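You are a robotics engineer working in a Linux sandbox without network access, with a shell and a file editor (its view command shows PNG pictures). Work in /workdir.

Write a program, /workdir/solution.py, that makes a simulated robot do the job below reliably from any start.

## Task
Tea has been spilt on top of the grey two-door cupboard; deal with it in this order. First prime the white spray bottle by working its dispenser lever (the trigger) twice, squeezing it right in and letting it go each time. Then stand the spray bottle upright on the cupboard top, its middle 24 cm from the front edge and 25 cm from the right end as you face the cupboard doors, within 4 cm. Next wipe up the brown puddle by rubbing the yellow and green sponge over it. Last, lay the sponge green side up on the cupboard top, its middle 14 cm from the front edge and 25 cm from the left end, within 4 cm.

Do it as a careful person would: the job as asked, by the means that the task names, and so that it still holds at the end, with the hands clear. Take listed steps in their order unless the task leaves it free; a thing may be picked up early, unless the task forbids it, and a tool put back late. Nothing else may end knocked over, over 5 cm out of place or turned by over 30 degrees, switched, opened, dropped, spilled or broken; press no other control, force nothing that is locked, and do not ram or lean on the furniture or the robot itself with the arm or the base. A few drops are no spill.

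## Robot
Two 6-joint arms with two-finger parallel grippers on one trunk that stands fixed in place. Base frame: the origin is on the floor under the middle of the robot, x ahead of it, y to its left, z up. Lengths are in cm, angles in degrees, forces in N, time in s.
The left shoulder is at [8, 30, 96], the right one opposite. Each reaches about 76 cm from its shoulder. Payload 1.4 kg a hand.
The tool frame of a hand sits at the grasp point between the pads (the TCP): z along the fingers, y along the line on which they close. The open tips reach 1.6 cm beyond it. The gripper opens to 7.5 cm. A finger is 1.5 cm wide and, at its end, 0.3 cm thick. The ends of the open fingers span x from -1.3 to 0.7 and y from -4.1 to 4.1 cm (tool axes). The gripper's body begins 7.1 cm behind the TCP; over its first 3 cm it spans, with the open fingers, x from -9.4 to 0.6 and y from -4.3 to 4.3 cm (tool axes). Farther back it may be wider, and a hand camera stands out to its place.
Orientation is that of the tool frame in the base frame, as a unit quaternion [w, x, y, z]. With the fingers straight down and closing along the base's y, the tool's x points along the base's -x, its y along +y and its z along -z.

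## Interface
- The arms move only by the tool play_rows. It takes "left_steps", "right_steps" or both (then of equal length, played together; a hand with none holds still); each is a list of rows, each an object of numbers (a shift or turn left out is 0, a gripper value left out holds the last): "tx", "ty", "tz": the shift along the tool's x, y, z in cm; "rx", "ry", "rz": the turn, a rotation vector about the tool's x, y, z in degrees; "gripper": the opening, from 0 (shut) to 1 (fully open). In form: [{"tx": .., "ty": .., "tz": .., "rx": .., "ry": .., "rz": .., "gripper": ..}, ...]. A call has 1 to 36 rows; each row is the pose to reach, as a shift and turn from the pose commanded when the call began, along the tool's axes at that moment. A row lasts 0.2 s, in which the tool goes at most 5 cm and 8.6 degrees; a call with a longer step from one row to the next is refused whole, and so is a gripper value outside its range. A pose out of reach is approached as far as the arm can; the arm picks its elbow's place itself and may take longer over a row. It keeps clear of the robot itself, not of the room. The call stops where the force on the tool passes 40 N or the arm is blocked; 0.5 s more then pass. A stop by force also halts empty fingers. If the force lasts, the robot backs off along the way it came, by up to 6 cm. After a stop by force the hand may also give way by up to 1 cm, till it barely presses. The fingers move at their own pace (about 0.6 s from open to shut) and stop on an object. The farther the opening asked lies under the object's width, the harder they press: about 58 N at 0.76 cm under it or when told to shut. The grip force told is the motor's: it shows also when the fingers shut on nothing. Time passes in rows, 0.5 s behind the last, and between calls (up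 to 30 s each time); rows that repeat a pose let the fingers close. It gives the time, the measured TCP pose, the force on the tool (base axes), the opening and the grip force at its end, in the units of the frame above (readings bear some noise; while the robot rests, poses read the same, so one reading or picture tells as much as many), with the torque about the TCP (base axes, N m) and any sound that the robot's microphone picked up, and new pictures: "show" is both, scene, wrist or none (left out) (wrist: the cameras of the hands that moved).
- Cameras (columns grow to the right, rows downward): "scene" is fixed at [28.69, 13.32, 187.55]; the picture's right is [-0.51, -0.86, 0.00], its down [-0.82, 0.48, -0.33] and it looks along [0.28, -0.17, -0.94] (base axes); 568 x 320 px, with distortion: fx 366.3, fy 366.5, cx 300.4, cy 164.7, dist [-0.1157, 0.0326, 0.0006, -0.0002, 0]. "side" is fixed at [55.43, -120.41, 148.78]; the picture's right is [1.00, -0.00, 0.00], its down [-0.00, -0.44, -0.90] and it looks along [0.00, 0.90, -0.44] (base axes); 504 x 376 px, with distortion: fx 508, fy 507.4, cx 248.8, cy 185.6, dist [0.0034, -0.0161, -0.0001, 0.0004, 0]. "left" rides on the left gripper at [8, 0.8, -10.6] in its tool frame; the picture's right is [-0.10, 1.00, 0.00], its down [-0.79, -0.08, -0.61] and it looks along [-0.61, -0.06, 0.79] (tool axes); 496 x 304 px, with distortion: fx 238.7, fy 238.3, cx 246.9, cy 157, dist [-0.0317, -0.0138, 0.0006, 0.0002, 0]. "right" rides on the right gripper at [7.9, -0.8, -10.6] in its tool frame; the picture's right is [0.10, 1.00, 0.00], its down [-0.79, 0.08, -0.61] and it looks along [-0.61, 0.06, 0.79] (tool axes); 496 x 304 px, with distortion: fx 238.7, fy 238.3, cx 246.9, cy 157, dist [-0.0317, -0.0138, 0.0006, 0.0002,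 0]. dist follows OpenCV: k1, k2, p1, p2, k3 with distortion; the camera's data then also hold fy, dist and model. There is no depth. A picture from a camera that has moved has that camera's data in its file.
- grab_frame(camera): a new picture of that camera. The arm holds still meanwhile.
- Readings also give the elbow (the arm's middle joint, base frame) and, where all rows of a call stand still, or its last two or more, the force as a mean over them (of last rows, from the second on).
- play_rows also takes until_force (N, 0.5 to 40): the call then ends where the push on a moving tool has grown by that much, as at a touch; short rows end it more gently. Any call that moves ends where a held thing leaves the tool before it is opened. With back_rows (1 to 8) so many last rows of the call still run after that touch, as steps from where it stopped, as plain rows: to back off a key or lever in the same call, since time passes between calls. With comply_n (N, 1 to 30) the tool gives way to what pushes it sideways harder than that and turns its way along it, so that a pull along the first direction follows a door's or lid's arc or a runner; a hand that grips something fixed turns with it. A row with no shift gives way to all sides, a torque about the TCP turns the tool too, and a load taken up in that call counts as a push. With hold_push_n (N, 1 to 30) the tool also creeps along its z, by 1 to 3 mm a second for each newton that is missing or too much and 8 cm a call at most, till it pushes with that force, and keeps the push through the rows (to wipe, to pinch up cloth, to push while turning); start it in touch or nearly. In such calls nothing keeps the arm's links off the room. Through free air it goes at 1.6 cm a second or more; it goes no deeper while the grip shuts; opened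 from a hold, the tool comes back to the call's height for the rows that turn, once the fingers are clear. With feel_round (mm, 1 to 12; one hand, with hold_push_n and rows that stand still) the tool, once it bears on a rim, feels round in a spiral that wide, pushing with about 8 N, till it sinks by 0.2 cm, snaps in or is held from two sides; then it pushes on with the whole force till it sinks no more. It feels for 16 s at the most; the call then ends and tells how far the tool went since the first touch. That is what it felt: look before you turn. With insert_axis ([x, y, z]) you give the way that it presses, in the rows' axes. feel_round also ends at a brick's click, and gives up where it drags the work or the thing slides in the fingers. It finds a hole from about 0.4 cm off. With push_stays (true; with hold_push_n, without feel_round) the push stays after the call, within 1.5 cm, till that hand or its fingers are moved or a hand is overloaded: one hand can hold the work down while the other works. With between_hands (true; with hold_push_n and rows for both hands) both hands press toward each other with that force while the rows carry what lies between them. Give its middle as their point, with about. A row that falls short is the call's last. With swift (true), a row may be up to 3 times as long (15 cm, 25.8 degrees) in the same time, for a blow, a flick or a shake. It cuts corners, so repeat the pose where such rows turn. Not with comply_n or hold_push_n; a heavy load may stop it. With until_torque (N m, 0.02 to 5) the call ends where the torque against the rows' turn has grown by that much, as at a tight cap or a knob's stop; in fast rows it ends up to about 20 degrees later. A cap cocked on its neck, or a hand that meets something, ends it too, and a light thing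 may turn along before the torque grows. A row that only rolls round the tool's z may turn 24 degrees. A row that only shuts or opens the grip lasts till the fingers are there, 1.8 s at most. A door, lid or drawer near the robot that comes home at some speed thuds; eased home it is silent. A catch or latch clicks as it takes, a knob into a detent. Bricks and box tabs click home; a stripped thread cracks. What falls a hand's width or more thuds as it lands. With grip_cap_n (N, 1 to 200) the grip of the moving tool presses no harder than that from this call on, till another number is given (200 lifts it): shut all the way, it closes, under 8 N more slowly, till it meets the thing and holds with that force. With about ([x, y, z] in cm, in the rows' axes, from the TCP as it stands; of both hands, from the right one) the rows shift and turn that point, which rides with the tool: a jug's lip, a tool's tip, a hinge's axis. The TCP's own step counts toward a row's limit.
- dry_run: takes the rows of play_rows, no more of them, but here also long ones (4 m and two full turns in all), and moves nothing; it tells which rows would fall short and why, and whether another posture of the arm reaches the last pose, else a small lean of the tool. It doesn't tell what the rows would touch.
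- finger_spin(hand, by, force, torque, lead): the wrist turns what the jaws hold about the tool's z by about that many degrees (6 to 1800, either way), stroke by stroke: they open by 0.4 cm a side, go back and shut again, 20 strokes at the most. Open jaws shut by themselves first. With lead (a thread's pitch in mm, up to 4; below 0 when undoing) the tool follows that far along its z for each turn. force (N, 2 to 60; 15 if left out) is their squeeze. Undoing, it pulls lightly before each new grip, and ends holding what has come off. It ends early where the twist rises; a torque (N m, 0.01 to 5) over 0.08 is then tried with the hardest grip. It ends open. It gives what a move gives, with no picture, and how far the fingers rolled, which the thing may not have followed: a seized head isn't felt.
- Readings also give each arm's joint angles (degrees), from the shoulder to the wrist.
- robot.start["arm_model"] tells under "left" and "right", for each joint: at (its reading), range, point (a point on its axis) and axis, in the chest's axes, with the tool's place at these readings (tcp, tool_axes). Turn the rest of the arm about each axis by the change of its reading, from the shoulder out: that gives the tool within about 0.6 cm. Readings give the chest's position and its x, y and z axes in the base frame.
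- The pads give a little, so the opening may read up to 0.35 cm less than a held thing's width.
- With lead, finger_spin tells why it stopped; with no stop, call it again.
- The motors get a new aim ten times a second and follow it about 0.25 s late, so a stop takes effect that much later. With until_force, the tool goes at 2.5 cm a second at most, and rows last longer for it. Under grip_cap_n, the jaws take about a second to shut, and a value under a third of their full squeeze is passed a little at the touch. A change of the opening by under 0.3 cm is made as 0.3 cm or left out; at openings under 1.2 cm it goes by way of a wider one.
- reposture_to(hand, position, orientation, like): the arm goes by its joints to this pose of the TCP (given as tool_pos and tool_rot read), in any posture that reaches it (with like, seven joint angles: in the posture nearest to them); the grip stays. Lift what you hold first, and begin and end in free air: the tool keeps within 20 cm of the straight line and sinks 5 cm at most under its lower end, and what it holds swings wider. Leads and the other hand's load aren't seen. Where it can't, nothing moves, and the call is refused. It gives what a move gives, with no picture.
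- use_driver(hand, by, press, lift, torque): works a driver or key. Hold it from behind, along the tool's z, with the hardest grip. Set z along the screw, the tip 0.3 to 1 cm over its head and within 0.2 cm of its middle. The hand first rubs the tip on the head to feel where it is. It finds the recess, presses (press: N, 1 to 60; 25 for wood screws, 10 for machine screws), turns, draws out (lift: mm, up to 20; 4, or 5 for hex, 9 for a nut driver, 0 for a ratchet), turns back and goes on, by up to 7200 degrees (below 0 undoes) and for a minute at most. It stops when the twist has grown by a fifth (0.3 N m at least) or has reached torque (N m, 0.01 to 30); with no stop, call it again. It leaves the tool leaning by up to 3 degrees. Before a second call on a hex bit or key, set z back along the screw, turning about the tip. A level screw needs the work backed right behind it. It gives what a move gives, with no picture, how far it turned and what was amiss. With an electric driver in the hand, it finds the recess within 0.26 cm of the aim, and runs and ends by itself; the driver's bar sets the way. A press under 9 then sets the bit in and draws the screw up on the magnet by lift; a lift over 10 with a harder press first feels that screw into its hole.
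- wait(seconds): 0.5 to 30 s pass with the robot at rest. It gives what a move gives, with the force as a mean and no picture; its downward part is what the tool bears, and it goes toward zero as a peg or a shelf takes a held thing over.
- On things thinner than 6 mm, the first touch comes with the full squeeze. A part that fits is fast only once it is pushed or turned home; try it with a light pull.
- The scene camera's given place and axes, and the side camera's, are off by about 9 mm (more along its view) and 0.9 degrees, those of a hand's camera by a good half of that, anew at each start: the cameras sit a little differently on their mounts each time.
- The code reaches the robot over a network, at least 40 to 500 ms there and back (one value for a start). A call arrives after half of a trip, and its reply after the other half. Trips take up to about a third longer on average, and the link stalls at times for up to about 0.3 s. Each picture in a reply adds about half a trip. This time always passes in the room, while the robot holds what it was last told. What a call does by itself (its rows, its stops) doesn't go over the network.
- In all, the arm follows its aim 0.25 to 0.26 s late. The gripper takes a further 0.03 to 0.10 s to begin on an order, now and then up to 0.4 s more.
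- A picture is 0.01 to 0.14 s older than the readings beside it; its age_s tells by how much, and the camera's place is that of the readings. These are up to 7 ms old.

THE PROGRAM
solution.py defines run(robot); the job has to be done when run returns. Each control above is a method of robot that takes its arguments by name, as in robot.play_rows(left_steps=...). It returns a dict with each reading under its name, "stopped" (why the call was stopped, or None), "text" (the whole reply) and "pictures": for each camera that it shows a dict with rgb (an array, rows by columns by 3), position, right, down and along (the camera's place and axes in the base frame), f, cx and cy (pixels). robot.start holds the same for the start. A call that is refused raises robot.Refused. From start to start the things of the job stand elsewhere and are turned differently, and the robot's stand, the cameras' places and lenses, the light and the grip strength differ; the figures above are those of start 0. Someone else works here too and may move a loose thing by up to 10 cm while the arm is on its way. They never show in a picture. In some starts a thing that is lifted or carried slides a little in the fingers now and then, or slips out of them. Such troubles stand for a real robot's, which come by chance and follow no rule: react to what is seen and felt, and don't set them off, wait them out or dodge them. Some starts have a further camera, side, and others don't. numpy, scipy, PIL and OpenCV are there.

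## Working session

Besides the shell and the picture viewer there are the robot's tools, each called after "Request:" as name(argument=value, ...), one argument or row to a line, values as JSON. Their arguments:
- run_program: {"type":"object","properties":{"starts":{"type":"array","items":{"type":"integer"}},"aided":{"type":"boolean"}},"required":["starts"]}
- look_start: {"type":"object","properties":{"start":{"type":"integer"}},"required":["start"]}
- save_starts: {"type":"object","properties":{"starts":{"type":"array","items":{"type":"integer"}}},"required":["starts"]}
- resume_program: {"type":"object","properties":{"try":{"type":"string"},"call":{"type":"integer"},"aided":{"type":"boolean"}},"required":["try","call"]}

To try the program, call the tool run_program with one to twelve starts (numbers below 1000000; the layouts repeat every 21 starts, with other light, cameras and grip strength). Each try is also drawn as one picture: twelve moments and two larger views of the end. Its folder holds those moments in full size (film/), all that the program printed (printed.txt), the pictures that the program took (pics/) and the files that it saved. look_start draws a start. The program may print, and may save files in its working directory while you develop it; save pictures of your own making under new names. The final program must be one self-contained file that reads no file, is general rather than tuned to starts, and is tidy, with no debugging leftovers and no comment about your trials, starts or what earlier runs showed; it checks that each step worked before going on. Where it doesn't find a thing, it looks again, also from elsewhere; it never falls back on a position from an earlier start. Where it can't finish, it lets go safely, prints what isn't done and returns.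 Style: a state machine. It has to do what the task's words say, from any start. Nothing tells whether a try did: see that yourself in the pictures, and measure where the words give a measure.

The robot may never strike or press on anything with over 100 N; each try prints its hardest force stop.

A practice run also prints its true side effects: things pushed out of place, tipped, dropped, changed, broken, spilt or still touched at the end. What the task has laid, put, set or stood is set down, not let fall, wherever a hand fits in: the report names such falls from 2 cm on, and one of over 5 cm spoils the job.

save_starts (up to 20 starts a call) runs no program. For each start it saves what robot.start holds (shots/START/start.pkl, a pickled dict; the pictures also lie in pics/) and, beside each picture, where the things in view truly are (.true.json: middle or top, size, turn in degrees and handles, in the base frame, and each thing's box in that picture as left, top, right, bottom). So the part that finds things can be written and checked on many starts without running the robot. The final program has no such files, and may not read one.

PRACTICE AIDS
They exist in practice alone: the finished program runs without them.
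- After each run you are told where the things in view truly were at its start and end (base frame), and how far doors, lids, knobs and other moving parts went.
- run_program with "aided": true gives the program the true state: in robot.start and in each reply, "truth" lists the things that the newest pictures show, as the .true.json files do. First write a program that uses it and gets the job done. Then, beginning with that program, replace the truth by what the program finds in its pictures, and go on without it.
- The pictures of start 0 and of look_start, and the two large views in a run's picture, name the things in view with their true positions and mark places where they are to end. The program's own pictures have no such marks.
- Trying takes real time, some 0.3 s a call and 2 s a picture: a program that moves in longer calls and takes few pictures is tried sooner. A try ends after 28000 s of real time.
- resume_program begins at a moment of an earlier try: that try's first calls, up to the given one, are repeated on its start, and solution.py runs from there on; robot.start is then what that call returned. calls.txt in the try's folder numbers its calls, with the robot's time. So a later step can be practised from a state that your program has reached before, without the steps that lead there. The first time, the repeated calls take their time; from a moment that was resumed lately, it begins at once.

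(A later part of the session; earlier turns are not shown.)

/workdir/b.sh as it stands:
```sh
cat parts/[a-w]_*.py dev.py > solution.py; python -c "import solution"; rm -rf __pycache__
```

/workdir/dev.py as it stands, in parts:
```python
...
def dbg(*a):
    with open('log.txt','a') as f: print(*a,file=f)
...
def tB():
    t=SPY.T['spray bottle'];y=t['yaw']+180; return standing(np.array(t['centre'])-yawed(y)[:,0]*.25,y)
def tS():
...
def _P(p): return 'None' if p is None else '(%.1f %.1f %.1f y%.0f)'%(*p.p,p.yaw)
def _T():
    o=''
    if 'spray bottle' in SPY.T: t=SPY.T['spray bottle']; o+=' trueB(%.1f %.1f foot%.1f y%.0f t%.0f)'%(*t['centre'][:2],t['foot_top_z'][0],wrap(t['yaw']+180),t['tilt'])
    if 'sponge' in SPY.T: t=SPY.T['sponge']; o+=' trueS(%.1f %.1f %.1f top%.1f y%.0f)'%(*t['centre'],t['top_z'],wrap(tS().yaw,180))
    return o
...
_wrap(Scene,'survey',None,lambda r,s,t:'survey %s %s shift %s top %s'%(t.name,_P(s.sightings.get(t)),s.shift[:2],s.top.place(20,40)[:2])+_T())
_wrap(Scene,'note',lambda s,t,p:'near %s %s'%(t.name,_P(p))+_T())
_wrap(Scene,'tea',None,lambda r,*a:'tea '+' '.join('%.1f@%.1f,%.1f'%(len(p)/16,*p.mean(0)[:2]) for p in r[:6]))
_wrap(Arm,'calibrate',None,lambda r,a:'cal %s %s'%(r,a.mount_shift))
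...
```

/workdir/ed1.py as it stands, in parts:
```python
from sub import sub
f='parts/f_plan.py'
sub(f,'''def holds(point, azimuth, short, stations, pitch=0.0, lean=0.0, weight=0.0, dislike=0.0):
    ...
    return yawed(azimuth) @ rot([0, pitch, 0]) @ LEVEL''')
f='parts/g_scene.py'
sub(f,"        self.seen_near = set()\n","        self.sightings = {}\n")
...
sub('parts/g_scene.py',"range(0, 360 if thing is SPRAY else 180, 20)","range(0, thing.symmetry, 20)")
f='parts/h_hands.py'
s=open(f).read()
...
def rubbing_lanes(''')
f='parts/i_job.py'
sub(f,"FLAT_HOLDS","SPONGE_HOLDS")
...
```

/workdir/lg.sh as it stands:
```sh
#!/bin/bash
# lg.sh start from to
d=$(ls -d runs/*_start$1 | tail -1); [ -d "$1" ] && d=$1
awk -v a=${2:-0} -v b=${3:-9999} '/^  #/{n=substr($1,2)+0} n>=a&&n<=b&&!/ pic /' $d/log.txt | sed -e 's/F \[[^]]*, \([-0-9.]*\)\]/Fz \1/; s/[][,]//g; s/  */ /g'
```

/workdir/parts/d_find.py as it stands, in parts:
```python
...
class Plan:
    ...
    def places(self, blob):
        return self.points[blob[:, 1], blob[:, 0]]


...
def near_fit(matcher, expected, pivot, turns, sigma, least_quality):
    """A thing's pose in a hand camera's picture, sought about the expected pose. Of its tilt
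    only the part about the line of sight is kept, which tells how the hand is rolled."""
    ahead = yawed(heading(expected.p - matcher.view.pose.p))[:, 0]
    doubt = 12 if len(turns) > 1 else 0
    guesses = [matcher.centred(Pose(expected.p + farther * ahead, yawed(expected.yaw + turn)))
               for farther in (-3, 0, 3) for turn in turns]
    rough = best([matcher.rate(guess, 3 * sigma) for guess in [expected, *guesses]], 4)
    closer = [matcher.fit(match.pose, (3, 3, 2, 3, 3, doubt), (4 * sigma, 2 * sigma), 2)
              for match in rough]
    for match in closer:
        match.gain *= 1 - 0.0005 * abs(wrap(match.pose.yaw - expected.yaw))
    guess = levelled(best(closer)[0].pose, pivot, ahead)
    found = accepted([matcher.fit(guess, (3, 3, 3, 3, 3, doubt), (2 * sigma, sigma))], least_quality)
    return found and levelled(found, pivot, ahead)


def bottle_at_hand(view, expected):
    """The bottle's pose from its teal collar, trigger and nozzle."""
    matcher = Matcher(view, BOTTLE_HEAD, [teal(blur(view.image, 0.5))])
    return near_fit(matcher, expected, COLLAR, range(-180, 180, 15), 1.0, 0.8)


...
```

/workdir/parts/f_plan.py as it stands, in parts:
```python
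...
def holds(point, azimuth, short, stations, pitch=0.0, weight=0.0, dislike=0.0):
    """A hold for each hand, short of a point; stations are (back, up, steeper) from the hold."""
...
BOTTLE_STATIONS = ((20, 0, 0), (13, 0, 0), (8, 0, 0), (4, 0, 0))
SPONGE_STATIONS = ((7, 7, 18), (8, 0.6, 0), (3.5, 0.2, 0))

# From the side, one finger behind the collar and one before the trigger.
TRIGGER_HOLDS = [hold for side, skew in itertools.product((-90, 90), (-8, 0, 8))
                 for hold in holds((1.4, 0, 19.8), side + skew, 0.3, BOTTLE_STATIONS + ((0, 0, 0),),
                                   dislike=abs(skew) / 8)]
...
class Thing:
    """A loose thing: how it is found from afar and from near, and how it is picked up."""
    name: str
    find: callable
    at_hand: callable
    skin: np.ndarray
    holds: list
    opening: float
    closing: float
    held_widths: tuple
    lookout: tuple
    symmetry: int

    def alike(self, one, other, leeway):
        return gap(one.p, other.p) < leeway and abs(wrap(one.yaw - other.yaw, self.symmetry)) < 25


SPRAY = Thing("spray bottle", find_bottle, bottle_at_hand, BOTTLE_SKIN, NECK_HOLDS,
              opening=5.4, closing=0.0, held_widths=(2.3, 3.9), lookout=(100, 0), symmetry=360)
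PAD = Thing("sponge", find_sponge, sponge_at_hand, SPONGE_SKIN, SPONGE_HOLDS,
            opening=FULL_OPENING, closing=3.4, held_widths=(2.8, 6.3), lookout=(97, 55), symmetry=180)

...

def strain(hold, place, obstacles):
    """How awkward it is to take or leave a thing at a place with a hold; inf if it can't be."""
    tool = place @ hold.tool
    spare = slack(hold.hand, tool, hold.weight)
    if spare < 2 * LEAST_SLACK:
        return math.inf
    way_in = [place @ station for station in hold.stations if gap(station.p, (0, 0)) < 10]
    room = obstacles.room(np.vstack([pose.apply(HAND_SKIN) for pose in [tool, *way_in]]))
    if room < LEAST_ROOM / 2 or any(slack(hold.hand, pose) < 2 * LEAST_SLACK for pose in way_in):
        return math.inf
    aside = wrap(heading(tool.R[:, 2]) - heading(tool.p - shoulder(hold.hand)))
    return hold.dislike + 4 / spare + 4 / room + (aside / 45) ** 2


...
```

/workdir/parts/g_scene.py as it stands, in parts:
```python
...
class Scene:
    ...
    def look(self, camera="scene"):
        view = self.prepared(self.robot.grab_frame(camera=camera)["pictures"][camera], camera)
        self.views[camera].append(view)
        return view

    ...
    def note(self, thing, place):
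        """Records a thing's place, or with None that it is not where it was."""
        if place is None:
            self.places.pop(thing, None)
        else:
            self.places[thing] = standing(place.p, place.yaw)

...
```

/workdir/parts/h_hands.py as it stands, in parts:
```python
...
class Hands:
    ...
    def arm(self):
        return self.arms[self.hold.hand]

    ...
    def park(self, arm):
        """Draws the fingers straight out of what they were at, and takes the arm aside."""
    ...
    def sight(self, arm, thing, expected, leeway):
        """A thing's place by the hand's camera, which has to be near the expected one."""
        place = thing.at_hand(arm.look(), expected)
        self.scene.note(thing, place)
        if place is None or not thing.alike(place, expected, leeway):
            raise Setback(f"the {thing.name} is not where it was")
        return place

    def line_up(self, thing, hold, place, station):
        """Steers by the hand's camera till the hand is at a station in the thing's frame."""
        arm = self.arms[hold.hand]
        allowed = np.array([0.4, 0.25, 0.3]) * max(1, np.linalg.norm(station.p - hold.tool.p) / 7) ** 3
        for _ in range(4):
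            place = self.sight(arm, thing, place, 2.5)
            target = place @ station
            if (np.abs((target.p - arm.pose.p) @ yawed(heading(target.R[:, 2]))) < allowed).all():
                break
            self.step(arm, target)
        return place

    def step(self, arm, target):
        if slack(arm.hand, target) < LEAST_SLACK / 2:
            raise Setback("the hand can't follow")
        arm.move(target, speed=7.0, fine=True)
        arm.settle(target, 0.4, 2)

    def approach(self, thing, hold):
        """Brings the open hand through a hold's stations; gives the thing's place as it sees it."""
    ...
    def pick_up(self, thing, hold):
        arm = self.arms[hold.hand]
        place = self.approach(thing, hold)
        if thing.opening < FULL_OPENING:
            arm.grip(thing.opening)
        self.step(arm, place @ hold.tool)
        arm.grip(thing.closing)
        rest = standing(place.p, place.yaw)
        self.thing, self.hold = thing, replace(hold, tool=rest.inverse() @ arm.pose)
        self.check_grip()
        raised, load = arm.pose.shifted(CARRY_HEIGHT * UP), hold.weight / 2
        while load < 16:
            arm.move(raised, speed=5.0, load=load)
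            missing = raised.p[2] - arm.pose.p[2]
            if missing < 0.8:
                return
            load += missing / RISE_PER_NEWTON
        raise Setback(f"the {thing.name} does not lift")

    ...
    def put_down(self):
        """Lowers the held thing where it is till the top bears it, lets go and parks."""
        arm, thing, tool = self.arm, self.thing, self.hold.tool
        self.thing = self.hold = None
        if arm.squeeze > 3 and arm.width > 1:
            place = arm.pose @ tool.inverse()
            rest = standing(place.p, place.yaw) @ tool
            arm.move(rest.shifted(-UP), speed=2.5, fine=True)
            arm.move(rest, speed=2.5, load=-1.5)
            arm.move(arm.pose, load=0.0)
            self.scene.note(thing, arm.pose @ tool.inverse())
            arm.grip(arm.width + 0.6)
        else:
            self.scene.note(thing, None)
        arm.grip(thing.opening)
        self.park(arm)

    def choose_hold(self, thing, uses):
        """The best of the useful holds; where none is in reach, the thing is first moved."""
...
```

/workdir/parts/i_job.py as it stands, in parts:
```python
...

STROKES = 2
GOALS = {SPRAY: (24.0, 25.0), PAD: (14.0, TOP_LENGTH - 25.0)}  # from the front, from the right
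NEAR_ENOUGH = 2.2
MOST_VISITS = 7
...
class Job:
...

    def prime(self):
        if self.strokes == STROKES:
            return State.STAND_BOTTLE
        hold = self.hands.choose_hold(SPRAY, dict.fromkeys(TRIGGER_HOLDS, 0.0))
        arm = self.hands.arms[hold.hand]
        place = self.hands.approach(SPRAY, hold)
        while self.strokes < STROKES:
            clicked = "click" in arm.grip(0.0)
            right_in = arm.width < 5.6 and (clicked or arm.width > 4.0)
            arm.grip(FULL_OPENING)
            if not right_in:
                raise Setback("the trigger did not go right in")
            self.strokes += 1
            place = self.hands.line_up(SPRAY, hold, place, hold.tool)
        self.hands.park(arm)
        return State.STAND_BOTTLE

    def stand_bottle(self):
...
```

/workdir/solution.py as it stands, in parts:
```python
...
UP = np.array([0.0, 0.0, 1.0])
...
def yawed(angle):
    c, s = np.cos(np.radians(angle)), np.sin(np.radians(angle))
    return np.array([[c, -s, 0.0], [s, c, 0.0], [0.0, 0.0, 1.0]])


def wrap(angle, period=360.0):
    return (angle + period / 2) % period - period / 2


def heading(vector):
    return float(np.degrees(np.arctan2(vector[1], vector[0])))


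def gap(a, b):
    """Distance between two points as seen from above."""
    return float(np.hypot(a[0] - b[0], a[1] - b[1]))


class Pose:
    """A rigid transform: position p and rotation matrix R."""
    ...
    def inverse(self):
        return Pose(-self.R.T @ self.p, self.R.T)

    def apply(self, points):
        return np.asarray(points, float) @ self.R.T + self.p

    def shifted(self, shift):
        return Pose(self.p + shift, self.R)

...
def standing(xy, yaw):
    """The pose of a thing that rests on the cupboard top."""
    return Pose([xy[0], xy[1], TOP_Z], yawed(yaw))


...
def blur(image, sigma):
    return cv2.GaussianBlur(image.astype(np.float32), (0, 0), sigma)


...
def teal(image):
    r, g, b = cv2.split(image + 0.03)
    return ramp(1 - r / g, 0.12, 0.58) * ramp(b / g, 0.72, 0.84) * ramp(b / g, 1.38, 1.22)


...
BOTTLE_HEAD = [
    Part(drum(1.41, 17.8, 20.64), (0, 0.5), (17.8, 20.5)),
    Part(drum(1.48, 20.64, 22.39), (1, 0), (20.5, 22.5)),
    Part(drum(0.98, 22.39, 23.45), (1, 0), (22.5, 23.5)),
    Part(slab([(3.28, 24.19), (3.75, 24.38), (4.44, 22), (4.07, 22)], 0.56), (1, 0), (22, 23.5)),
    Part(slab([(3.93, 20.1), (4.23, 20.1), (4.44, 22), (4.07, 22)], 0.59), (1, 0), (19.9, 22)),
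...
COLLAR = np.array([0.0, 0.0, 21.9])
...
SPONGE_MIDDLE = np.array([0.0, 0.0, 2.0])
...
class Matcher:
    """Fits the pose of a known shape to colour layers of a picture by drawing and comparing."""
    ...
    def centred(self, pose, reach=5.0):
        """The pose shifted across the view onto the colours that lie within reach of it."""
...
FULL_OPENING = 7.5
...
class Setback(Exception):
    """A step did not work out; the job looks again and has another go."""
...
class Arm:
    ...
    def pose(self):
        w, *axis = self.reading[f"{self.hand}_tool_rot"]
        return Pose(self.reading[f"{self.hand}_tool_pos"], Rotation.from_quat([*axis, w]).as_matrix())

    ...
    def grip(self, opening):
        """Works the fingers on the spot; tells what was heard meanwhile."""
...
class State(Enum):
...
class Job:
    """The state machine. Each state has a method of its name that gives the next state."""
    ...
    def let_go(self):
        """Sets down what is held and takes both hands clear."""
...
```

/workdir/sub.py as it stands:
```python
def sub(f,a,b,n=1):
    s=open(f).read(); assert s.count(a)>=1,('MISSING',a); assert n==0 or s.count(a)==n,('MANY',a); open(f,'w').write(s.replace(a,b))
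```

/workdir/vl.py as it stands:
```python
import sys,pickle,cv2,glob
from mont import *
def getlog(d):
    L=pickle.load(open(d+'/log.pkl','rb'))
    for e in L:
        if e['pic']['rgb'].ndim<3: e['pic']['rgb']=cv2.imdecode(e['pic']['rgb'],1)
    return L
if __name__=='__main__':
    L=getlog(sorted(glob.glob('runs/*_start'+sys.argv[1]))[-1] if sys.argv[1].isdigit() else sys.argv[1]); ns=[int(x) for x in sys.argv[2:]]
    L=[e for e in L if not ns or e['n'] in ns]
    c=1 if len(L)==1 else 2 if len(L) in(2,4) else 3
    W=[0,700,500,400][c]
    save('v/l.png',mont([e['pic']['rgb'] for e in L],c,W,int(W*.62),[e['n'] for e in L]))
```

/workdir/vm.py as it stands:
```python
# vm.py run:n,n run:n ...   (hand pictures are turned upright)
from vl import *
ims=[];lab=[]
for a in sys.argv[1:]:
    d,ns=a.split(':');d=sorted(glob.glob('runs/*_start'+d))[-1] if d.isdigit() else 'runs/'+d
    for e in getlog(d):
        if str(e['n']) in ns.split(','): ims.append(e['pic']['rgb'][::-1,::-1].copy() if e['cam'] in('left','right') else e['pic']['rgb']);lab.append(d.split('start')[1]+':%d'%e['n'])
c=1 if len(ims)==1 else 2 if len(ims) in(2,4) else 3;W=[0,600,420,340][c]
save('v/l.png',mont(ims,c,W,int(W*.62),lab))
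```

```bash
cd /workdir && ./lg.sh 4 18 110 | sed 's/trueS.*//; s/spray bottle //' | cut -c1-130
```

```text
 #18 t23.9 L n6 57.52 22.2 99.26 az-50 p-1 Fz 1.7 w 7.5 0.1 
near (63.0 15.8 79.3 y40) trueB(62.4 14.9 foot80.0 y46 t0) 
 #20 t26.1 L n5 60.4 19.34 99.09 az-50 p0 Fz 0.6 w 7.5 0.0 
near (63.1 15.8 79.3 y41) trueB(62.4 14.9 foot80.0 y46 t0) 
 #22 t28.4 L n5 62.91 16.24 99.2 az-49 p-1 Fz 1.7 w 7.5 0.1 
near (63.3 15.6 79.5 y43) trueB(62.4 14.9 foot80.0 y46 t0) 
 #24 t30.7 L n2 62.92 16.09 98.63 az-49 p1 Fz 0.0 w 2.97 54.4 stopped in row 2 (left hand): the held thing left the tool; the comm
 #25 t31.9 L n2 62.92 16.09 98.63 az-49 p1 Fz -0.9 w 2.97 54.4 
 #26 t33.2 L n2 62.76 15.8 98.6 az-49 p1 Fz -0.7 w 7.5 0.0 
near (64.6 17.2 80.0 y70) trueB(63.3 16.2 foot80.0 y42 t0) 
!! the is not where it was
 #28 t36.3 L n9 55.73 24.07 98.14 az-49 p1 Fz -0.8 w 7.5 0.0 
 #29 t39.1 L n10 41.12 35.94 108.4 az-1 p-1 Fz 2.4 w 7.5 0.0 
== PRIME
survey (64.1 16.7 80.0 y43) shift 2.35 1.81 top 76.25 0.07 trueB(63.3 16.2 foot80.0 y42 t0) 
approach left psi-90 az-20 pitch-0 lean0 slack9.8
 #31 t41.8 L n7 45.96 25.42 99.89 az-19 p-0 Fz 1.7 w 7.5 0.0 
near (63.2 16.5 78.8 y41) trueB(63.3 16.2 foot80.0 y42 t0) 
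!! the is not where it was
 #33 t44.2 L n6 41.51 27.2 100.13 az-19 p-1 Fz -1.1 w 7.5 0.0 
 #34 t46.2 L n6 40.94 35.85 107.39 az-1 p0 Fz -1.5 w 7.5 0.1 
== PRIME
survey (64.1 16.7 80.0 y43) shift 2.35 1.81 top 76.25 0.07 trueB(63.3 16.2 foot80.0 y42 t0) 
approach left psi-90 az-49 pitch-0 lean0 slack9.6
 #36 t49.5 L n10 50.94 32.8 99.92 az-49 p-0 Fz 1.1 w 7.5 0.0 
near (63.5 16.9 79.1 y37) trueB(63.3 16.2 foot80.0 y42 t0) 
 #38 t51.5 L n4 51.44 33.03 98.93 az-53 p0 Fz 2.0 w 7.5 0.1 
near (63.6 17.1 79.2 y36) trueB(63.3 16.2 foot80.0 y42 t0) 
 #40 t54.1 L n7 55.91 28.37 99.18 az-54 p-1 Fz 1.0 w 7.5 0.0 
near (63.8 17.1 79.2 y34) trueB(63.3 16.2 foot80.0 y42 t0) 
 #42 t56.6 L n6 58.96 24.02 99.01 az-55 p-0 Fz 0.2 w 7.5 0.1 
near (64.0 17.1 79.3 y35) trueB(63.3 16.2 foot80.0 y42 t0) 
 #44 t58.8 L n5 61.83 20.87 99.23 az-55 p-0 Fz 0.4 w 7.5 0.1 
near (63.6 16.6 79.4 y41) trueB(63.3 16.2 foot80.0 y42 t0) 
 #46 t60.9 L n4 61.58 20.51 98.18 az-49 p0 Fz -0.8 w 7.5 0.1 
 #47 t62.4 L n4 61.18 20.3 99.19 az-48 p-0 Fz -2.2 w 7.5 0.1 
near (63.9 17.1 79.3 y38) trueB(63.3 16.2 foot80.0 y42 t0) 
 #49 t64.4 L n4 61.16 20.62 100.25 az-52 p-1 Fz -0.8 w 7.5 0.1 
 #50 t66.0 L n4 61.39 20.72 99.0 az-53 p-0 Fz 1.4 w 7.5 0.0 
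near (64.0 17.3 79.3 y37) trueB(63.3 16.2 foot80.0 y42 t0) 
 #52 t68.0 L n4 61.62 20.99 99.18 az-53 p-0 Fz -0.6 w 7.5 0.1 
near (64.1 17.3 79.3 y37) trueB(63.3 16.2 foot80.0 y42 t0) 
 #54 t70.2 L n5 63.83 17.99 99.16 az-53 p-0 Fz 0.3 w 7.5 0.0 
near (64.2 16.9 79.5 y38) trueB(63.3 16.2 foot80.0 y42 t0) 
 #56 t72.3 L n4 64.38 17.55 99.35 az-52 p-0 Fz 0.3 w 7.5 0.0 
near (64.2 16.8 79.5 y38) trueB(63.3 16.2 foot80.0 y42 t0) 
 #58 t74.2 L n2 63.92 16.77 99.13 az-53 p-0 Fz 2.4 w 4.55 52.9 {'heard': 'click'}
 #59 t75.5 L n2 64.32 17.42 99.15 az-52 p-0 Fz 0.8 w 7.5 0.0 
near (64.8 17.3 79.5 y36) trueB(63.8 16.4 foot80.0 y40 t0) 
 #61 t77.6 L n4 64.62 17.71 99.39 az-53 p-1 Fz 0.7 w 7.5 0.1 
near (64.8 17.4 79.5 y36) trueB(63.8 16.4 foot80.0 y40 t0) 
 #63 t79.7 L n4 64.83 17.83 99.58 az-54 p-0 Fz 0.4 w 7.5 0.0 
near (64.8 17.4 79.5 y36) trueB(63.8 16.4 foot80.0 y40 t0) 
 #65 t82.8 L n9 58.72 26.77 99.06 az-54 p-0 Fz -0.9 w 7.5 0.0 
 #66 t85.7 L n11 41.09 35.98 108.37 az-1 p-1 Fz 0.5 w 7.5 0.0 
== STAND_BOTTLE
survey (64.7 17.1 80.0 y41) shift 2.41 1.95 top 76.31 0.2 trueB(63.8 16.4 foot80.0 y40 t0) 
survey sponge (63.8 -20.0 80.0 y76) shift 2.41 1.95 top 76.31 0.2 trueB(63.8 16.4 foot80.0 y40 t0) 
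survey (64.7 17.0 80.0 y40) shift 2.41 1.95 top 76.31 0.2 trueB(63.8 16.4 foot80.0 y40 t0) 
approach right psi0 az36 pitch-12 lean0 slack2.4
 #70 t91.2 R n14 48.11 4.97 98.81 az36 p-12 Fz 3.0 w 7.5 0.0 
near (65.6 15.1 80.8 y34) trueB(63.8 16.4 foot80.0 y40 t0) 
 #72 t93.1 R n4 48.24 4.81 99.01 az36 p-12 Fz -3.8 w 7.5 0.1 
 #73 t94.7 R n4 48.22 4.83 99.19 az35 p-12 Fz -3.8 w 7.5 0.0 
near (65.4 14.7 80.7 y33) trueB(63.8 16.4 foot80.0 y40 t0) 
 #75 t97.3 R n7 52.88 8.43 100.38 az34 p-13 Fz 1.0 w 7.5 0.1 
 #76 t98.8 R n4 53.46 8.72 99.12 az34 p-12 Fz -0.6 w 7.5 0.1 
near (65.0 14.7 80.6 y39) trueB(63.8 16.4 foot80.0 y40 t0) 
 #78 t101.2 R n6 57.58 10.51 99.68 az39 p-12 Fz 1.0 w 7.5 0.1 
near (65.1 14.7 80.6 y45) trueB(63.8 16.4 foot80.0 y40 t0) 
 #80 t103.2 R n4 58.4 9.9 99.04 az46 p-11 Fz 1.1 w 7.5 0.0 
near (65.4 15.0 80.6 y45) trueB(63.8 16.4 foot80.0 y40 t0) 
 #82 t105.5 R n5 61.52 12.62 99.39 az47 p-12 Fz 1.3 w 7.5 0.1 
 #83 t107.0 R n4 61.25 13.03 99.2 az47 p-11 Fz 0.7 w 7.5 0.1 
near (65.1 15.4 80.7 y53) trueB(63.8 16.4 foot80.0 y40 t0) 
 #85 t108.8 R n2 61.25 13.04 99.18 az47 p-12 Fz 1.8 w 5.4 0.0 
 #86 t110.6 R n5 63.34 16.59 99.44 az54 p-11 Fz 0.7 w 5.4 0.1 
 #87 t112.1 R n4 63.74 16.4 99.55 az54 p-11 Fz 0.6 w 5.4 0.0 
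 #88 t114.0 R n2 63.86 16.29 99.45 az54 p-11 Fz 0.8 w 2.98 54.6 
 #89 t116.9 R n11 63.92 16.24 99.96 az54 p-10 Fz -9.2 w 2.98 53.7 
 #90 t118.8 R n5 64.03 16.1 99.98 az54 p-9 Fz -6.9 w 2.98 53.8 
 #91 t120.6 R n5 63.89 16.28 100.26 az54 p-10 Fz -9.7 w 2.98 53.6 
 #92 t122.1 R n4 63.88 16.26 101.31 az54 p-11 Fz -10.8 w 2.98 53.2 
carry to (81.0 -16.1 80.0 y15) load 9.6
 #93 t124.0 R n6 66.5 11.64 102.76 az48 p-12 Fz -9.9 w 2.98 53.8 
 #94 t126.2 R n7 69.33 5.84 102.13 az41 p-11 Fz -10.4 w 2.98 53.9 
 #95 t128.1 R n6 71.94 0.85 101.95 az35 p-11 Fz -9.7 w 2.98 53.6 
 #96 t130.0 R n6 75.02 -4.7 103.86 az28 p-13 Fz -8.1 w 2.95 52.3 
 #97 t131.9 R n6 77.64 -9.45 102.02 az22 p-11 Fz -7.0 w 2.95 52.1 
 #98 t133.9 R n6 80.51 -14.53 101.87 az16 p-11 Fz -7.3 w 2.95 52.7 
 #99 t136.4 R n9 80.57 -14.64 99.74 az16 p-12 Fz -5.0 w 2.95 52.1 
 #100 t141.0 R n19 80.47 -14.52 99.2 az16 p-11 Fz 2.3 w 2.95 52.3 
 #101 t142.7 R n5 80.45 -14.47 99.3 az16 p-11 Fz -0.9 w 2.95 52.6 
near (80.9 -15.9 79.8 y15) trueB(81.1 -14.5 foot80.0 y5 t1) 
 #102 t144.0 R n2 80.43 -14.47 98.97 az16 p-10 Fz -0.4 w 3.56 0.1 
 #103 t145.4 R n2 80.43 -14.49 98.97 az16 p-10 Fz -1.1 w 5.35 0.1 
 #104 t147.9 R n9 69.82 -17.36 97.96 az15 p-9 Fz -2.7 w 5.35 0.2 
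 #105 t151.0 R n12 41.29 -36.0 108.54 az-0 p-1 Fz 1.6 w 5.35 0.0 
 #106 t152.4 R n2 41.26 -35.97 108.53 az-0 p-0 Fz 1.4 w 7.45 0.0 
== STAND_BOTTLE
survey (83.3 -14.8 80.0 y2) shift 2.85 0.32 top 76.76 -1.42 trueB(81.3 -14.4 foot80.0 y5 t0) 
survey sponge (64.3 -21.6 80.0 y76) shift 2.85 0.32 top 76.76 -1.42 trueB(81.3 -14.4 foot80.0 y5 t0) 
survey (83.3 -14.8 80.0 y2) shift 2.85 0.32 top 76.76 -1.42 trueB(81.3 -14.4 foot80.0 y5 t0) 
!! the is out of reach
== STAND_BOTTLE
survey (83.3 -14.8 80.0 y2) shift 2.85 0.32 top 76.76 -1.42 trueB(81.3 -14.4 foot80.0 y5 t0) 
```

```bash
cd /workdir && python vm.py 4:23,27,57,84; grep cal runs/011_start*/log.txt | cut -c10-; for s in 0 1 2 7 19 4; do grep -B2 -A2 -E "w [2-5]\.[0-9]* [3-9][0-9]" runs/011_start$s/log.txt | sed -n '1,12p' | grep -v pic | sed 's/trueS.*//; s/spray bottle //; s/F \[.*\] w/w/' | cut -c1-110 | head -9; echo; done
```

```text
start0/log.txt:cal True [-0.74 -0.43  1.19]
start0/log.txt:cal True [ 0.67  0.17 -0.88]
start1/log.txt:cal True [0.12 0.82 0.51]
start1/log.txt:cal True [ 0.61 -0.26 -0.34]
start19/log.txt:cal True [ 0.23 -0.02 -0.06]
start19/log.txt:cal True [ 0.01 -0.05  0.38]
start2/log.txt:cal True [ 0.35 -0.16  0.51]
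start2/log.txt:cal True [ 0.09 -0.25  0.55]
start4/log.txt:cal True [ 1.02  0.13 -1.04]
start4/log.txt:cal True [-0.03  0.74 -0.15]
start7/log.txt:cal True [-0.06  0.03  0.91]
start7/log.txt:cal True [-0.47  0.29  0.05]
near (59.5 18.6 80.6 y57) trueB(60.2 18.3 foot80.0 y59 t0) 
  #23 t28.8 L n2 [59.37, 19.04, 100.39] az-35 p0 w 4.55 56.2   {'heard': 'click'}
  #24 t30.2 L n2 [59.6, 19.38, 100.48] az-34 p0 w 7.46 0.0   
--
near (59.8 18.8 80.6 y53) trueB(60.5 18.2 foot80.0 y55 t0) 
  #30 t36.3 L n2 [59.8, 19.44, 100.04] az-38 p0 w 4.32 54.0   {'heard': 'click'}
  #31 t37.6 L n2 [59.96, 19.74, 100.09] az-38 p0 w 7.49 0.0   
--

   quality 0.94 (66.2 15.4 78.9 y-152)
near (66.3 15.2 78.9 y-152) trueB(64.9 15.4 foot80.0 y-152 t0) 
  #22 t26.6 L n2 [65.46, 15.29, 98.49] az-60 p0 w 4.64 49.4   {'heard': 'click'}
  #23 t27.9 L n2 [65.18, 15.08, 98.52] az-61 p0 w 7.49 0.1   
--
   quality 0.93 (66.0 15.4 78.9 y-152)
near (66.2 15.1 78.9 y-152) trueB(64.7 15.3 foot80.0 y-151 t0) 
  #28 t33.8 L n2 [65.03, 14.76, 98.62] az-61 p-0 w 5.17 53.6   {'heard': 'click'}
  #29 t35.0 L n2 [64.96, 14.68, 98.64] az-62 p-0 w 7.49 0.1   

near (59.2 6.3 80.0 y119) trueB(58.8 7.1 foot80.0 y119 t0) 
  #23 t29.3 R n2 [58.34, 7.21, 99.49] az27 p1 w 4.5 50.0   {'heard': 'click'}
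  #24 t31.0 R n2 [58.29, 7.26, 99.47] az27 p1 w 7.5 0.1   
--
near (59.4 6.3 80.0 y118) trueB(59.0 7.0 foot80.0 y118 t0) 
  #30 t36.8 R n2 [58.7, 7.05, 99.91] az27 p0 w 4.75 49.3   {'heard': 'click'}
  #31 t38.3 R n2 [58.44, 7.55, 99.91] az27 p0 w 7.45 0.2   
--

near (59.8 10.0 78.2 y-105) trueB(59.0 10.9 foot80.0 y-108 t0) 
  #22 t31.9 L n2 [59.44, 10.17, 97.36] az-15 p1 w 3.0 56.6  stopped in row 2 (left hand): the held thing left 
  #23 t33.2 L n2 [59.44, 10.17, 97.35] az-15 p1 w 3.0 57.1   
  #24 t34.9 L n2 [59.49, 10.31, 97.36] az-15 p1 w 7.43 0.1   
--
near (57.5 5.2 79.4 y-66) trueB(57.3 5.3 foot80.0 y-69 t0) 
  #51 t77.0 R n2 [57.5, 4.26, 99.21] az26 p0 w 4.51 55.6   {'heard': 'click'}
  #52 t78.6 R n2 [57.82, 3.67, 99.06] az25 p0 w 7.5 0.0   

near (62.0 5.7 81.7 y-46) trueB(63.2 5.9 foot80.0 y-50 t0) 
  #35 t45.5 R n2 [62.33, 4.79, 101.65] az47 p-0 w 5.09 58.4   {'heard': 'click'}
  #36 t46.9 R n2 [62.47, 4.65, 101.68] az46 p-0 w 7.49 0.1   
near (61.9 6.0 81.8 y-46) trueB(63.1 6.1 foot80.0 y-50 t0) 
  #38 t49.5 R n2 [62.33, 4.85, 101.62] az47 p0 w 5.05 58.5   {'heard': 'click'}
  #39 t50.8 R n2 [62.5, 4.67, 101.65] az46 p-0 w 7.47 0.1   
--
  #63 t83.5 R n2 [57.87, 3.79, 100.47] az26 p2 w 5.36 0.1   
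  #64 t85.3 R n5 [61.2, 5.69, 100.5] az26 p2 w 5.36 0.0   

near (63.3 15.6 79.5 y43) trueB(62.4 14.9 foot80.0 y46 t0) 
  #24 t30.7 L n2 [62.92, 16.09, 98.63] az-49 p1 w 2.97 54.4  stopped in row 2 (left hand): the held thing left
  #25 t31.9 L n2 [62.92, 16.09, 98.63] az-49 p1 w 2.97 54.4   
  #26 t33.2 L n2 [62.76, 15.8, 98.6] az-49 p1 w 7.5 0.0   
--
near (64.2 16.8 79.5 y38) trueB(63.3 16.2 foot80.0 y42 t0) 
  #58 t74.2 L n2 [63.92, 16.77, 99.13] az-53 p-0 w 4.55 52.9   {'heard': 'click'}
  #59 t75.5 L n2 [64.32, 17.42, 99.15] az-52 p-0 w 7.5 0.0   
```

View /workdir/v/l.png

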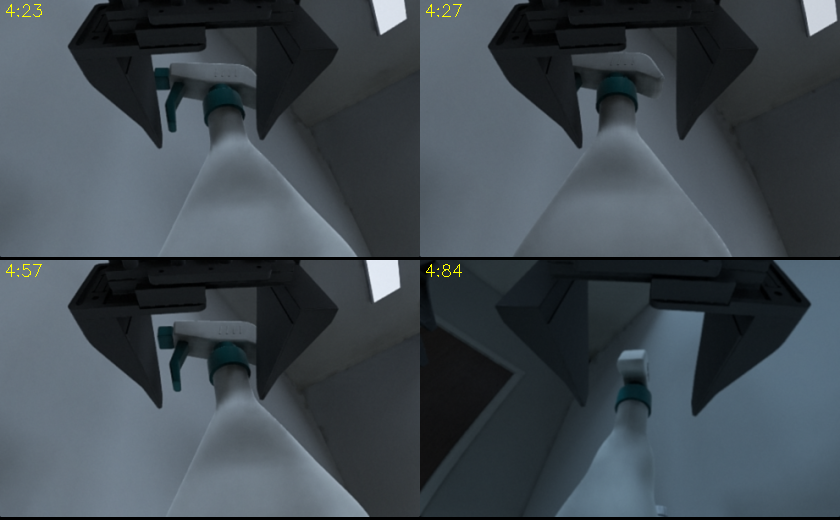

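```bash
cd /workdir && cat > ed2.py <<'E'
from sub import sub
f='parts/f_plan.py'
sub(f,"SPONGE_STATIONS = ((7, 7, 18),","SPONGE_STATIONS = ((8.5, 7, 15),")
sub(f,'''def strain(hold, place, obstacles):
    """How awkward it is to take or leave a thing at a place with a hold; inf if it can't be."""''','''def strain(hold, place, obstacles):
    """How awkward it is to take or leave a thing at a place with a hold; inf if it can't be."""''')
sub(f,'''    symmetry: int

''','''    symmetry: int
    pivot: np.ndarray

    def resting(self, pose):
        """The place on the top that a pose seen or held by a slightly tilted hand stands for."""
        return standing(pose.apply(self.pivot), pose.yaw)

''')
sub(f,"        return gap(one.p, other.p) < leeway and abs(wrap(one.yaw - other.yaw, self.symmetry)) < 25",
"""        return (gap(one.apply(self.pivot), other.apply(self.pivot)) < leeway
                and abs(wrap(one.yaw - other.yaw, self.symmetry)) < 25)""")
sub(f,"symmetry=360)","symmetry=360,\n              pivot=COLLAR)")
sub(f,"symmetry=180)","symmetry=180,\n            pivot=SPONGE_MIDDLE)")
sub('parts/g_scene.py',"self.places[thing] = standing(place.p, place.yaw)","self.places[thing] = thing.resting(place)")
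f='parts/h_hands.py'
sub(f,'''        rest = standing(place.p, place.yaw)
        self.thing, self.hold = thing, replace(hold, tool=rest.inverse() @ arm.pose)''','''        self.thing, self.hold = thing, replace(hold, tool=thing.resting(place).inverse() @ arm.pose)''')
sub(f,'''            place = arm.pose @ tool.inverse()
            rest = standing(place.p, place.yaw) @ tool
''','''            rest = thing.resting(arm.pose @ tool.inverse()) @ tool
''')
f='parts/d_find.py'
sub(f,'''    """The bottle's pose from its teal collar, trigger and nozzle."""
    matcher = Matcher(view, BOTTLE_HEAD, [teal(blur(view.image, 0.5))])
    return near_fit(matcher, expected, COLLAR, range(-180, 180, 15), 1.0, 0.8)''','''    """The bottle's pose from its teal parts; seen end on, it keeps the yaw that is expected."""
    matcher = Matcher(view, BOTTLE_HEAD, [teal(blur(view.image, 0.5))])
    end_on = abs(wrap(heading(expected.apply(COLLAR) - view.pose.p) - expected.yaw, 180)) < 25
    return near_fit(matcher, expected, COLLAR, (0,) if end_on else range(-180, 180, 15), 1.0, 0.8)''')
sub(f,'''    guesses = [matcher.centred(Pose(expected.p + farther * ahead, yawed(expected.yaw + turn)))
''','''    foot = expected.apply(pivot) - pivot
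    guesses = [matcher.centred(Pose(foot + farther * ahead, yawed(expected.yaw + turn)))
''')
sub(f,"ahead = yawed(heading(expected.p - matcher.view.pose.p))","ahead = yawed(heading(expected.apply(pivot) - matcher.view.pose.p))")
sub('dev.py',"(t.name,_P(p))+_T())\n_wrap(Scene,'tea'","(t.name,_P(p and Pose(p.apply(t.pivot)-t.pivot,p.R)))+_T())\n_wrap(Scene,'tea'")
E
python ed2.py && sh b.sh && cat > x1.py <<'E'

def _prime(self):
    H=self.hands
    for z,u in ((20.4,1.4),(20.4,1.1),(20.9,1.1),(21.4,1.1),(19.9,1.1)):
        hs=[h for side in (-90,90) for h in holds((1.4,0,z),side,0.3,BOTTLE_STATIONS)]
        hs=[replace(h,tool=h.tool.shifted([u-1.4,0,0]),stations=h.stations+[h.tool.shifted([u-1.4,0,0])]) for h in hs]
        try:
            hold=H.choose_hold(SPRAY,dict.fromkeys(hs,0.0));arm=H.arms[hold.hand];b0=tB()
            place=H.approach(SPRAY,hold)
            for k in range(2):
                t0=SPY.T['spray bottle']['tilt'];p0=arm.pose.p
                rel=place.inverse().apply(p0)
                h=arm.grip(0.0);w=arm.width;dz=arm.pose.p[2]-p0[2];arm.grip(FULL_OPENING);arm.look()
                dbg('XX z%.1f u%.1f rel'%(z,u),rel,'true',b0.inverse().apply(p0),'tilt',t0,h,w,'dz%.1f'%dz,'moved',b0.inverse().apply(tB().p)[:2],'%.0f'%wrap(tB().yaw-b0.yaw),'tilt',SPY.T['spray bottle']['tilt']);b0=tB()
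                if k==0: place=H.line_up(SPRAY,hold,place,hold.tool)
        except Setback as e: dbg('XX',z,u,e)
        self.let_go()
    return State.DONE
Job.prime=_prime
E
cat x1.py >> solution.py
```

```text
(no output)
```

Request:
run_program(
  starts=[1,7,19,4],
  aided=true,
)

```text
start 1: the program ran to its end; ended at 309 s after 231 calls; force stops 0; side effects: spray tipped; sponge was laid on the spill, not wiped over it; picture: runs/012_start1/film.png
truly, at the start (base frame, cm): spray bottle trigger middle [61.7, 13.6, 102.5], turned to -0.0 degrees (shut 0.0, open 20.0); spray bottle middle [64.9, 15.4, 93.5], turned 28.0 degrees; supply cupboard top top [74.8, 0.0, 80.0], turned -90.0 degrees; sponge middle [63.3, -24.2, 81.6]; mug middle [83.0, -33.0, 84.7], turned 180.0 degrees
truly, at the end (base frame, cm): spray bottle trigger middle [79.2, 30.0, 82.5], turned to -0.0 degrees (shut 0.0, open 20.0); spray bottle middle [75.9, 20.8, 82.7], turned -41.0 degrees; supply cupboard top top [74.8, 0.0, 80.0], turned -90.0 degrees; sponge middle [63.3, -24.2, 81.6]
truly, parts that move: spray bottle trigger turns from 0 (shut) to 20 (open) degrees: -0 at the start, -0 to 20 on the way, -0 at the end

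start 7: the program ran to its end; ended at 233 s after 154 calls; force stops 0; side effects: sponge was laid on the spill, not wiped over it; picture: runs/012_start7/film.png
truly, at the start (base frame, cm): spray bottle trigger middle [57.9, 7.4, 102.5], turned to -0.0 degrees (shut 0.0, open 20.0); spray bottle middle [59.0, 10.9, 93.5], turned 72.0 degrees; supply cupboard top top [69.8, -5.0, 80.0], turned -90.0 degrees; sponge middle [61.1, -19.8, 81.6]; mug middle [78.0, -38.0, 84.7], turned 180.0 degrees; filled water bottle middle [82.8, 30.0, 91.0], turned -180.0 degrees
truly, at the end (base frame, cm): spray bottle trigger middle [59.5, 18.5, 102.5], turned to -0.0 degrees (shut 0.0, open 20.0); spray bottle middle [62.4, 16.2, 93.5], turned -39.0 degrees; supply cupboard top top [69.8, -5.0, 80.0], turned -90.0 degrees; sponge middle [61.1, -19.8, 81.6]; bottle cap middle [82.8, 30.0, 101.6], turned 180.0 degrees
truly, parts that move: spray bottle trigger turns from 0 (shut) to 20 (open) degrees: -0 at the start, -0 to 20 on the way, -0 at the end

start 19: the program ran to its end; ended at 300 s after 227 calls; force stops 0; side effects: sponge was laid on the spill, not wiped over it; picture: runs/012_start19/film.png
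truly, at the start (base frame, cm): spray bottle trigger middle [65.5, 3.1, 102.5], turned to -0.0 degrees (shut 0.0, open 20.0); spray bottle middle [63.2, 5.9, 93.5], turned 130.0 degrees; supply cupboard top top [74.8, -10.0, 80.0], turned -90.0 degrees; sponge middle [63.4, -33.3, 81.6]
truly, at the end (base frame, cm): spray bottle trigger middle [60.0, 7.5, 102.5], turned to -0.0 degrees (shut 0.0, open 20.0); spray bottle middle [61.4, 10.9, 93.5], turned 68.0 degrees; supply cupboard top top [74.8, -10.0, 80.0], turned -90.0 degrees; sponge middle [63.4, -33.3, 81.6]
truly, parts that move: spray bottle trigger turns from 0 (shut) to 20 (open) degrees: -0 at the start, -0 to 20 on the way, -0 at the end

start 4: the program ran to its end; ended at 231 s after 182 calls; force stops 0; side effects: sponge was laid on the spill, not wiped over it; picture: runs/012_start4/film.png
truly, at the start (base frame, cm): spray bottle trigger middle [64.9, 17.5, 102.5], turned to -0.0 degrees (shut 0.0, open 20.0); spray bottle middle [62.4, 14.9, 93.5], turned -134.0 degrees; supply cupboard top top [74.8, 0.0, 80.0], turned -90.0 degrees; sponge middle [62.1, -20.2, 81.6]; mug middle [83.0, -33.0, 84.7], turned 180.0 degrees
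truly, at the end (base frame, cm): spray bottle trigger middle [58.8, 13.3, 102.5], turned to -0.0 degrees (shut 0.0, open 20.0); spray bottle middle [60.2, 9.9, 93.5], turned -69.0 degrees; supply cupboard top top [74.8, 0.0, 80.0], turned -90.0 degrees; sponge middle [62.1, -20.2, 81.6]
truly, parts that move: spray bottle trigger turns from 0 (shut) to 20 (open) degrees: -0 at the start, -0 to 20 on the way, -0 at the end
```

```bash
cd /workdir && for s in 1 7 19 4; do grep -h XX runs/012_start$s/log.txt | sed 's/[][]//g; s/  */ /g; s/XX //'; echo; done
```

```text
z20.4 u1.4 rel 1.46 -0.56 20.27 true 0.35 0.24 19.12 tilt 0 click 5.21 dz-0.1 moved -0.22 0.01 -1 tilt 0
z20.4 u1.4 rel 1.54 -0.42 20.17 true 0.38 0.18 19. tilt 0 click 5.17 dz-0.1 moved 0.13 0.05 -1 tilt 0
z20.4 u1.1 rel 1.25 -0.19 20.08 true 0.49 1.51 19.34 tilt 4 click 5.24 dz0.1 moved -0.27 0.62 -9 tilt 3
20.4 1.1 the hand can't follow
z20.9 u1.1 rel 1.19 0.37 20.22 true 2.01 -0.97 22.1 tilt 3 click 5.21 dz0.0 moved -0.32 -0.71 5 tilt 3
20.9 1.1 the hand can't follow
z21.4 u1.1 rel 1.04 0.25 21.18 true 1.78 -2.46 22.84 tilt 10 click 5.28 dz0.1 moved -0.2 -2.47 0 tilt 10
z21.4 u1.1 rel 0.97 0.24 21.23 true 0.72 -2.07 22.87 tilt 16 click 5.28 dz0.1 moved -0.3 -1.74 -3 tilt 17
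19.9 1.1 the spray bottle is not where it was

z20.4 u1.4 rel 1.3 -0.35 20.42 true 1.02 0.63 18.68 tilt 0 click 5.22 dz-0.0 moved -0.13 0.07 -1 tilt 0
z20.4 u1.4 rel 1.44 -0.29 20.41 true 1.09 0.65 18.66 tilt 0 click 5.2 dz-0.1 moved -0.09 -0.03 -1 tilt 0
z20.4 u1.1 rel 0.97 -0.44 20.17 true 0.62 0.43 18.37 tilt 0 click 4.58 dz-0.2 moved -0.54 0.02 0 tilt 0
z20.4 u1.1 rel 1.07 -0.32 20.22 true 1. 0.66 18.5 tilt 0 click 5.18 dz-0.1 moved -0.09 -0.03 -1 tilt 0
z20.9 u1.1 rel 1.19 -0.52 20.86 true 0.81 0.42 19.09 tilt 0 click 5.26 dz-0.1 moved -0.22 0.02 0 tilt 0
z20.9 u1.1 rel 1.11 -0.41 20.72 true 0.74 0.51 18.97 tilt 0 click 5.26 dz-0.0 moved -0.19 -0.07 -1 tilt 0
z21.4 u1.1 rel 1.13 -0.44 21.08 true 0.52 1.47 19.44 tilt 3 click 5.27 dz0.1 moved -1.04 0.49 -12 tilt 2
z21.4 u1.1 rel 1.17 -0.27 21.24 true -1.66 -0.26 19.85 tilt 0 click 5.32 dz0.0 moved -2.37 -0.14 -45 tilt 0
19.9 1.1 stopped in row 19 (left hand): the arm was blocked; the commanded pose is now the measured one

z20.4 u1.4 rel 1.14 -0.22 20.68 true 0.98 -1.23 22.5 tilt 1 click 5.24 dz-0.0 moved 0. 0.01 -2 tilt 0
z20.4 u1.4 rel 1.47 -0.33 20.4 true 0.91 -1.23 22.21 tilt 0 click 5.21 dz-0.1 moved -0.08 0.07 -1 tilt 0
z20.4 u1.1 rel 0.98 -0.51 20.55 true 0.52 -1.5 22.34 tilt 0 click 5.22 dz-0.1 moved -0.28 -0.05 2 tilt 0
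z20.4 u1.1 rel 0.93 -0.36 20.48 true 0.4 -1.26 22.26 tilt 0 click 5.21 dz-0.1 moved -0.44 0.1 0 tilt 0
z20.9 u1.1 rel 1.21 -0.47 20.76 true 0.78 -1.36 22.56 tilt 0 click 5.26 dz-0.0 moved -0.3 0.11 1 tilt 0
z20.9 u1.1 rel 1.26 -0.36 20.85 true 0.54 -1.2 22.69 tilt 0 click 5.28 dz-0.0 moved -0.36 0.05 -3 tilt 0
z21.4 u1.1 rel 1.12 -0.43 21.03 true 0.27 -0.8 23.18 tilt 2 click 5.26 dz-0.0 moved -0.88 0.39 -20 tilt 1
z21.4 u1.1 rel 0.96 -0.29 21.44 true -0.6 -0.2 23.55 tilt 5 click 5.36 dz0.1 moved -2.32 1.3 -38 tilt 5
z19.9 u1.1 rel 1.03 -0.45 19.99 true 0.7 0.14 19.04 tilt 0 click 4.54 dz-0.3 moved 0.13 -0.06 1 tilt 0
z19.9 u1.1 rel 1.04 -0.21 20.14 true 0.99 0.34 19.2 tilt 0 click 5.22 dz-0.0 moved -0.19 -0.07 -1 tilt 0

z20.4 u1.4 rel 1.43 0.51 20.36 true 1.79 0.53 19.9 tilt 0 click 5.15 dz-0.2 moved 0. -0. 1 tilt 0
z20.4 u1.4 rel 1.43 0.45 20.28 true 1.82 0.44 19.84 tilt 0 click 5.18 dz-0.0 moved -0.15 -0.14 1 tilt 0
z20.4 u1.1 rel 0.98 0.55 20.24 true 1.37 0.54 19.82 tilt 0 click 5.18 dz-0.0 moved -0.35 0.09 -1 tilt 0
z20.4 u1.1 rel 0.95 0.06 20.31 true 1.45 0.26 19.84 tilt 0 click 5.19 dz-0.1 moved -0.28 0.15 1 tilt 0
z20.9 u1.1 rel 1.14 0.65 20.76 true 1.52 0.65 20.25 tilt 0 click 5.22 dz-0.1 moved -0.29 -0.13 1 tilt 0
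z20.9 u1.1 rel 1.12 0.33 20.6 true 1.48 0.39 20.17 tilt 0 click 5.24 dz-0.0 moved -0.28 0.02 1 tilt 0
z21.4 u1.1 rel 1.06 0.38 21.08 true 1.53 -0.41 20.86 tilt 3 click 5.28 dz0.1 moved -1.04 -0.68 15 tilt 3
z21.4 u1.1 rel 1.1 0.28 21.32 true -1.36 -0.51 21.15 tilt 2 click 5.33 dz0.0 moved -3.32 -1.6 59 tilt 1
z19.9 u1.1 rel 0.88 0.43 19.99 true 0.94 0.35 20.37 tilt 0 click 4.68 dz-0.0 moved -0.6 -0.22 -3 tilt 0
z19.9 u1.1 rel 1.02 0.23 19.86 true 1.46 0.26 20.24 tilt 0 click 3.01 dz-0.8 moved 2.24 0.01 -6 tilt 0
```

```bash
cd /workdir
cat > ed3.py <<'E'
from sub import sub
f='parts/f_plan.py'
sub(f,"# From the side, one finger behind the collar and one before the trigger.","# From the side, low enough to pass under the head; the fingers then rise to collar and trigger.\nTRIGGER_RISE = 1.7")
sub(f,"holds((1.4, 0, 19.8)","holds((1.5, 0, 19.0)")
sub(f,"opening=5.4","opening=5.0")
f='parts/h_hands.py'
sub(f,'''        """Steers by the hand's camera till the hand is at a station in the thing's frame."""
        arm = self.arms[hold.hand]
        allowed = np.array([0.4, 0.25, 0.3]) * max(1, np.linalg.norm(station.p - hold.tool.p) / 7) ** 3
        for _ in range(4):
            place = self.sight(arm, thing, place, 2.5)
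''','''        """Steers by the hand's camera till the hand is at a station in the thing's frame. It
        does not follow a thing that gives way, since it may be pushing it."""
        arm, distance = self.arms[hold.hand], np.linalg.norm(station.p - hold.tool.p)
        allowed = np.array([0.4, 0.25, 0.4]) * max(1, distance / 7) ** 3
        for _ in range(3):
            place = self.sight(arm, thing, expected, 1.2 + distance / 10)
''')
sub(f,"def line_up(self, thing, hold, place, station):","def line_up(self, thing, hold, expected, station):")
f='parts/i_job.py'
sub(f,'''        if self.strokes == STROKES:
            return State.STAND_BOTTLE
''','')
sub(f,'''        while self.strokes < STROKES:
            clicked = "click" in arm.grip(0.0)
            right_in = arm.width < 5.6 and (clicked or arm.width > 4.0)
            arm.grip(FULL_OPENING)
            if not right_in:
                raise Setback("the trigger did not go right in")
            self.strokes += 1
            place = self.hands.line_up(SPRAY, hold, place, hold.tool)
        self.hands.park(arm)
        return State.STAND_BOTTLE
''','''        self.hands.step(arm, (place @ hold.tool).shifted(TRIGGER_RISE * UP))
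        while self.strokes < STROKES:
            clicked = "click" in arm.grip(0.0)
            held_in = TRIGGER_IN[0] < arm.width < TRIGGER_IN[1]
            arm.grip(FULL_OPENING)
            self.strokes += clicked or held_in
            if not held_in:
                raise Setback("the fingers do not sit well on the trigger")
        self.hands.park(arm)
        return State.STAND_BOTTLE
''')
sub(f,'''    def prime(self):
''','''    def prime(self):
        if self.strokes == STROKES:
            return State.STAND_BOTTLE
''')
sub(f,"STROKES = 2\n","STROKES = 2\nTRIGGER_IN = (4.0, 5.4)  # the fingers' opening with the trigger right in\n")
E
python ed3.py && sh b.sh && cat > x1.py <<'E'

def _prime(self):
    H=self.hands
    for rise,skew in ((1.7,0),(1.7,8),(1.7,-8),(2.2,0),(1.3,0),(1.7,0)):
        hs=[h for side in (-1,1) for h in holds((1.5,0,19),side*(90+skew),0.3,BOTTLE_STATIONS+((0,0,0),))]
        try:
            hold=H.choose_hold(SPRAY,dict.fromkeys(hs,0.0));arm=H.arms[hold.hand];b0=tB()
            place=H.approach(SPRAY,hold)
            H.step(arm,(place@hold.tool).shifted(rise*UP));arm.look()
            o='XX %.1f s%d rel %s t%d'%(rise,skew,place.inverse().apply(arm.pose.p).round(1),SPY.T['spray bottle']['tilt'])
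            for k in range(2):
                h=arm.grip(0.0);w=arm.width;arm.grip(FULL_OPENING);arm.look()
                o+=' | %s %.2f mv %s %.0f t%d'%(h[:1],w,b0.inverse().apply(tB().p)[:2].round(1),wrap(tB().yaw-b0.yaw),SPY.T['spray bottle']['tilt'])
            dbg(o)
        except Setback as e: dbg('XX',rise,skew,e)
        self.let_go()
    return State.DONE
Job.prime=_prime
E
cat x1.py >> solution.py
```

```text
(no output)
```

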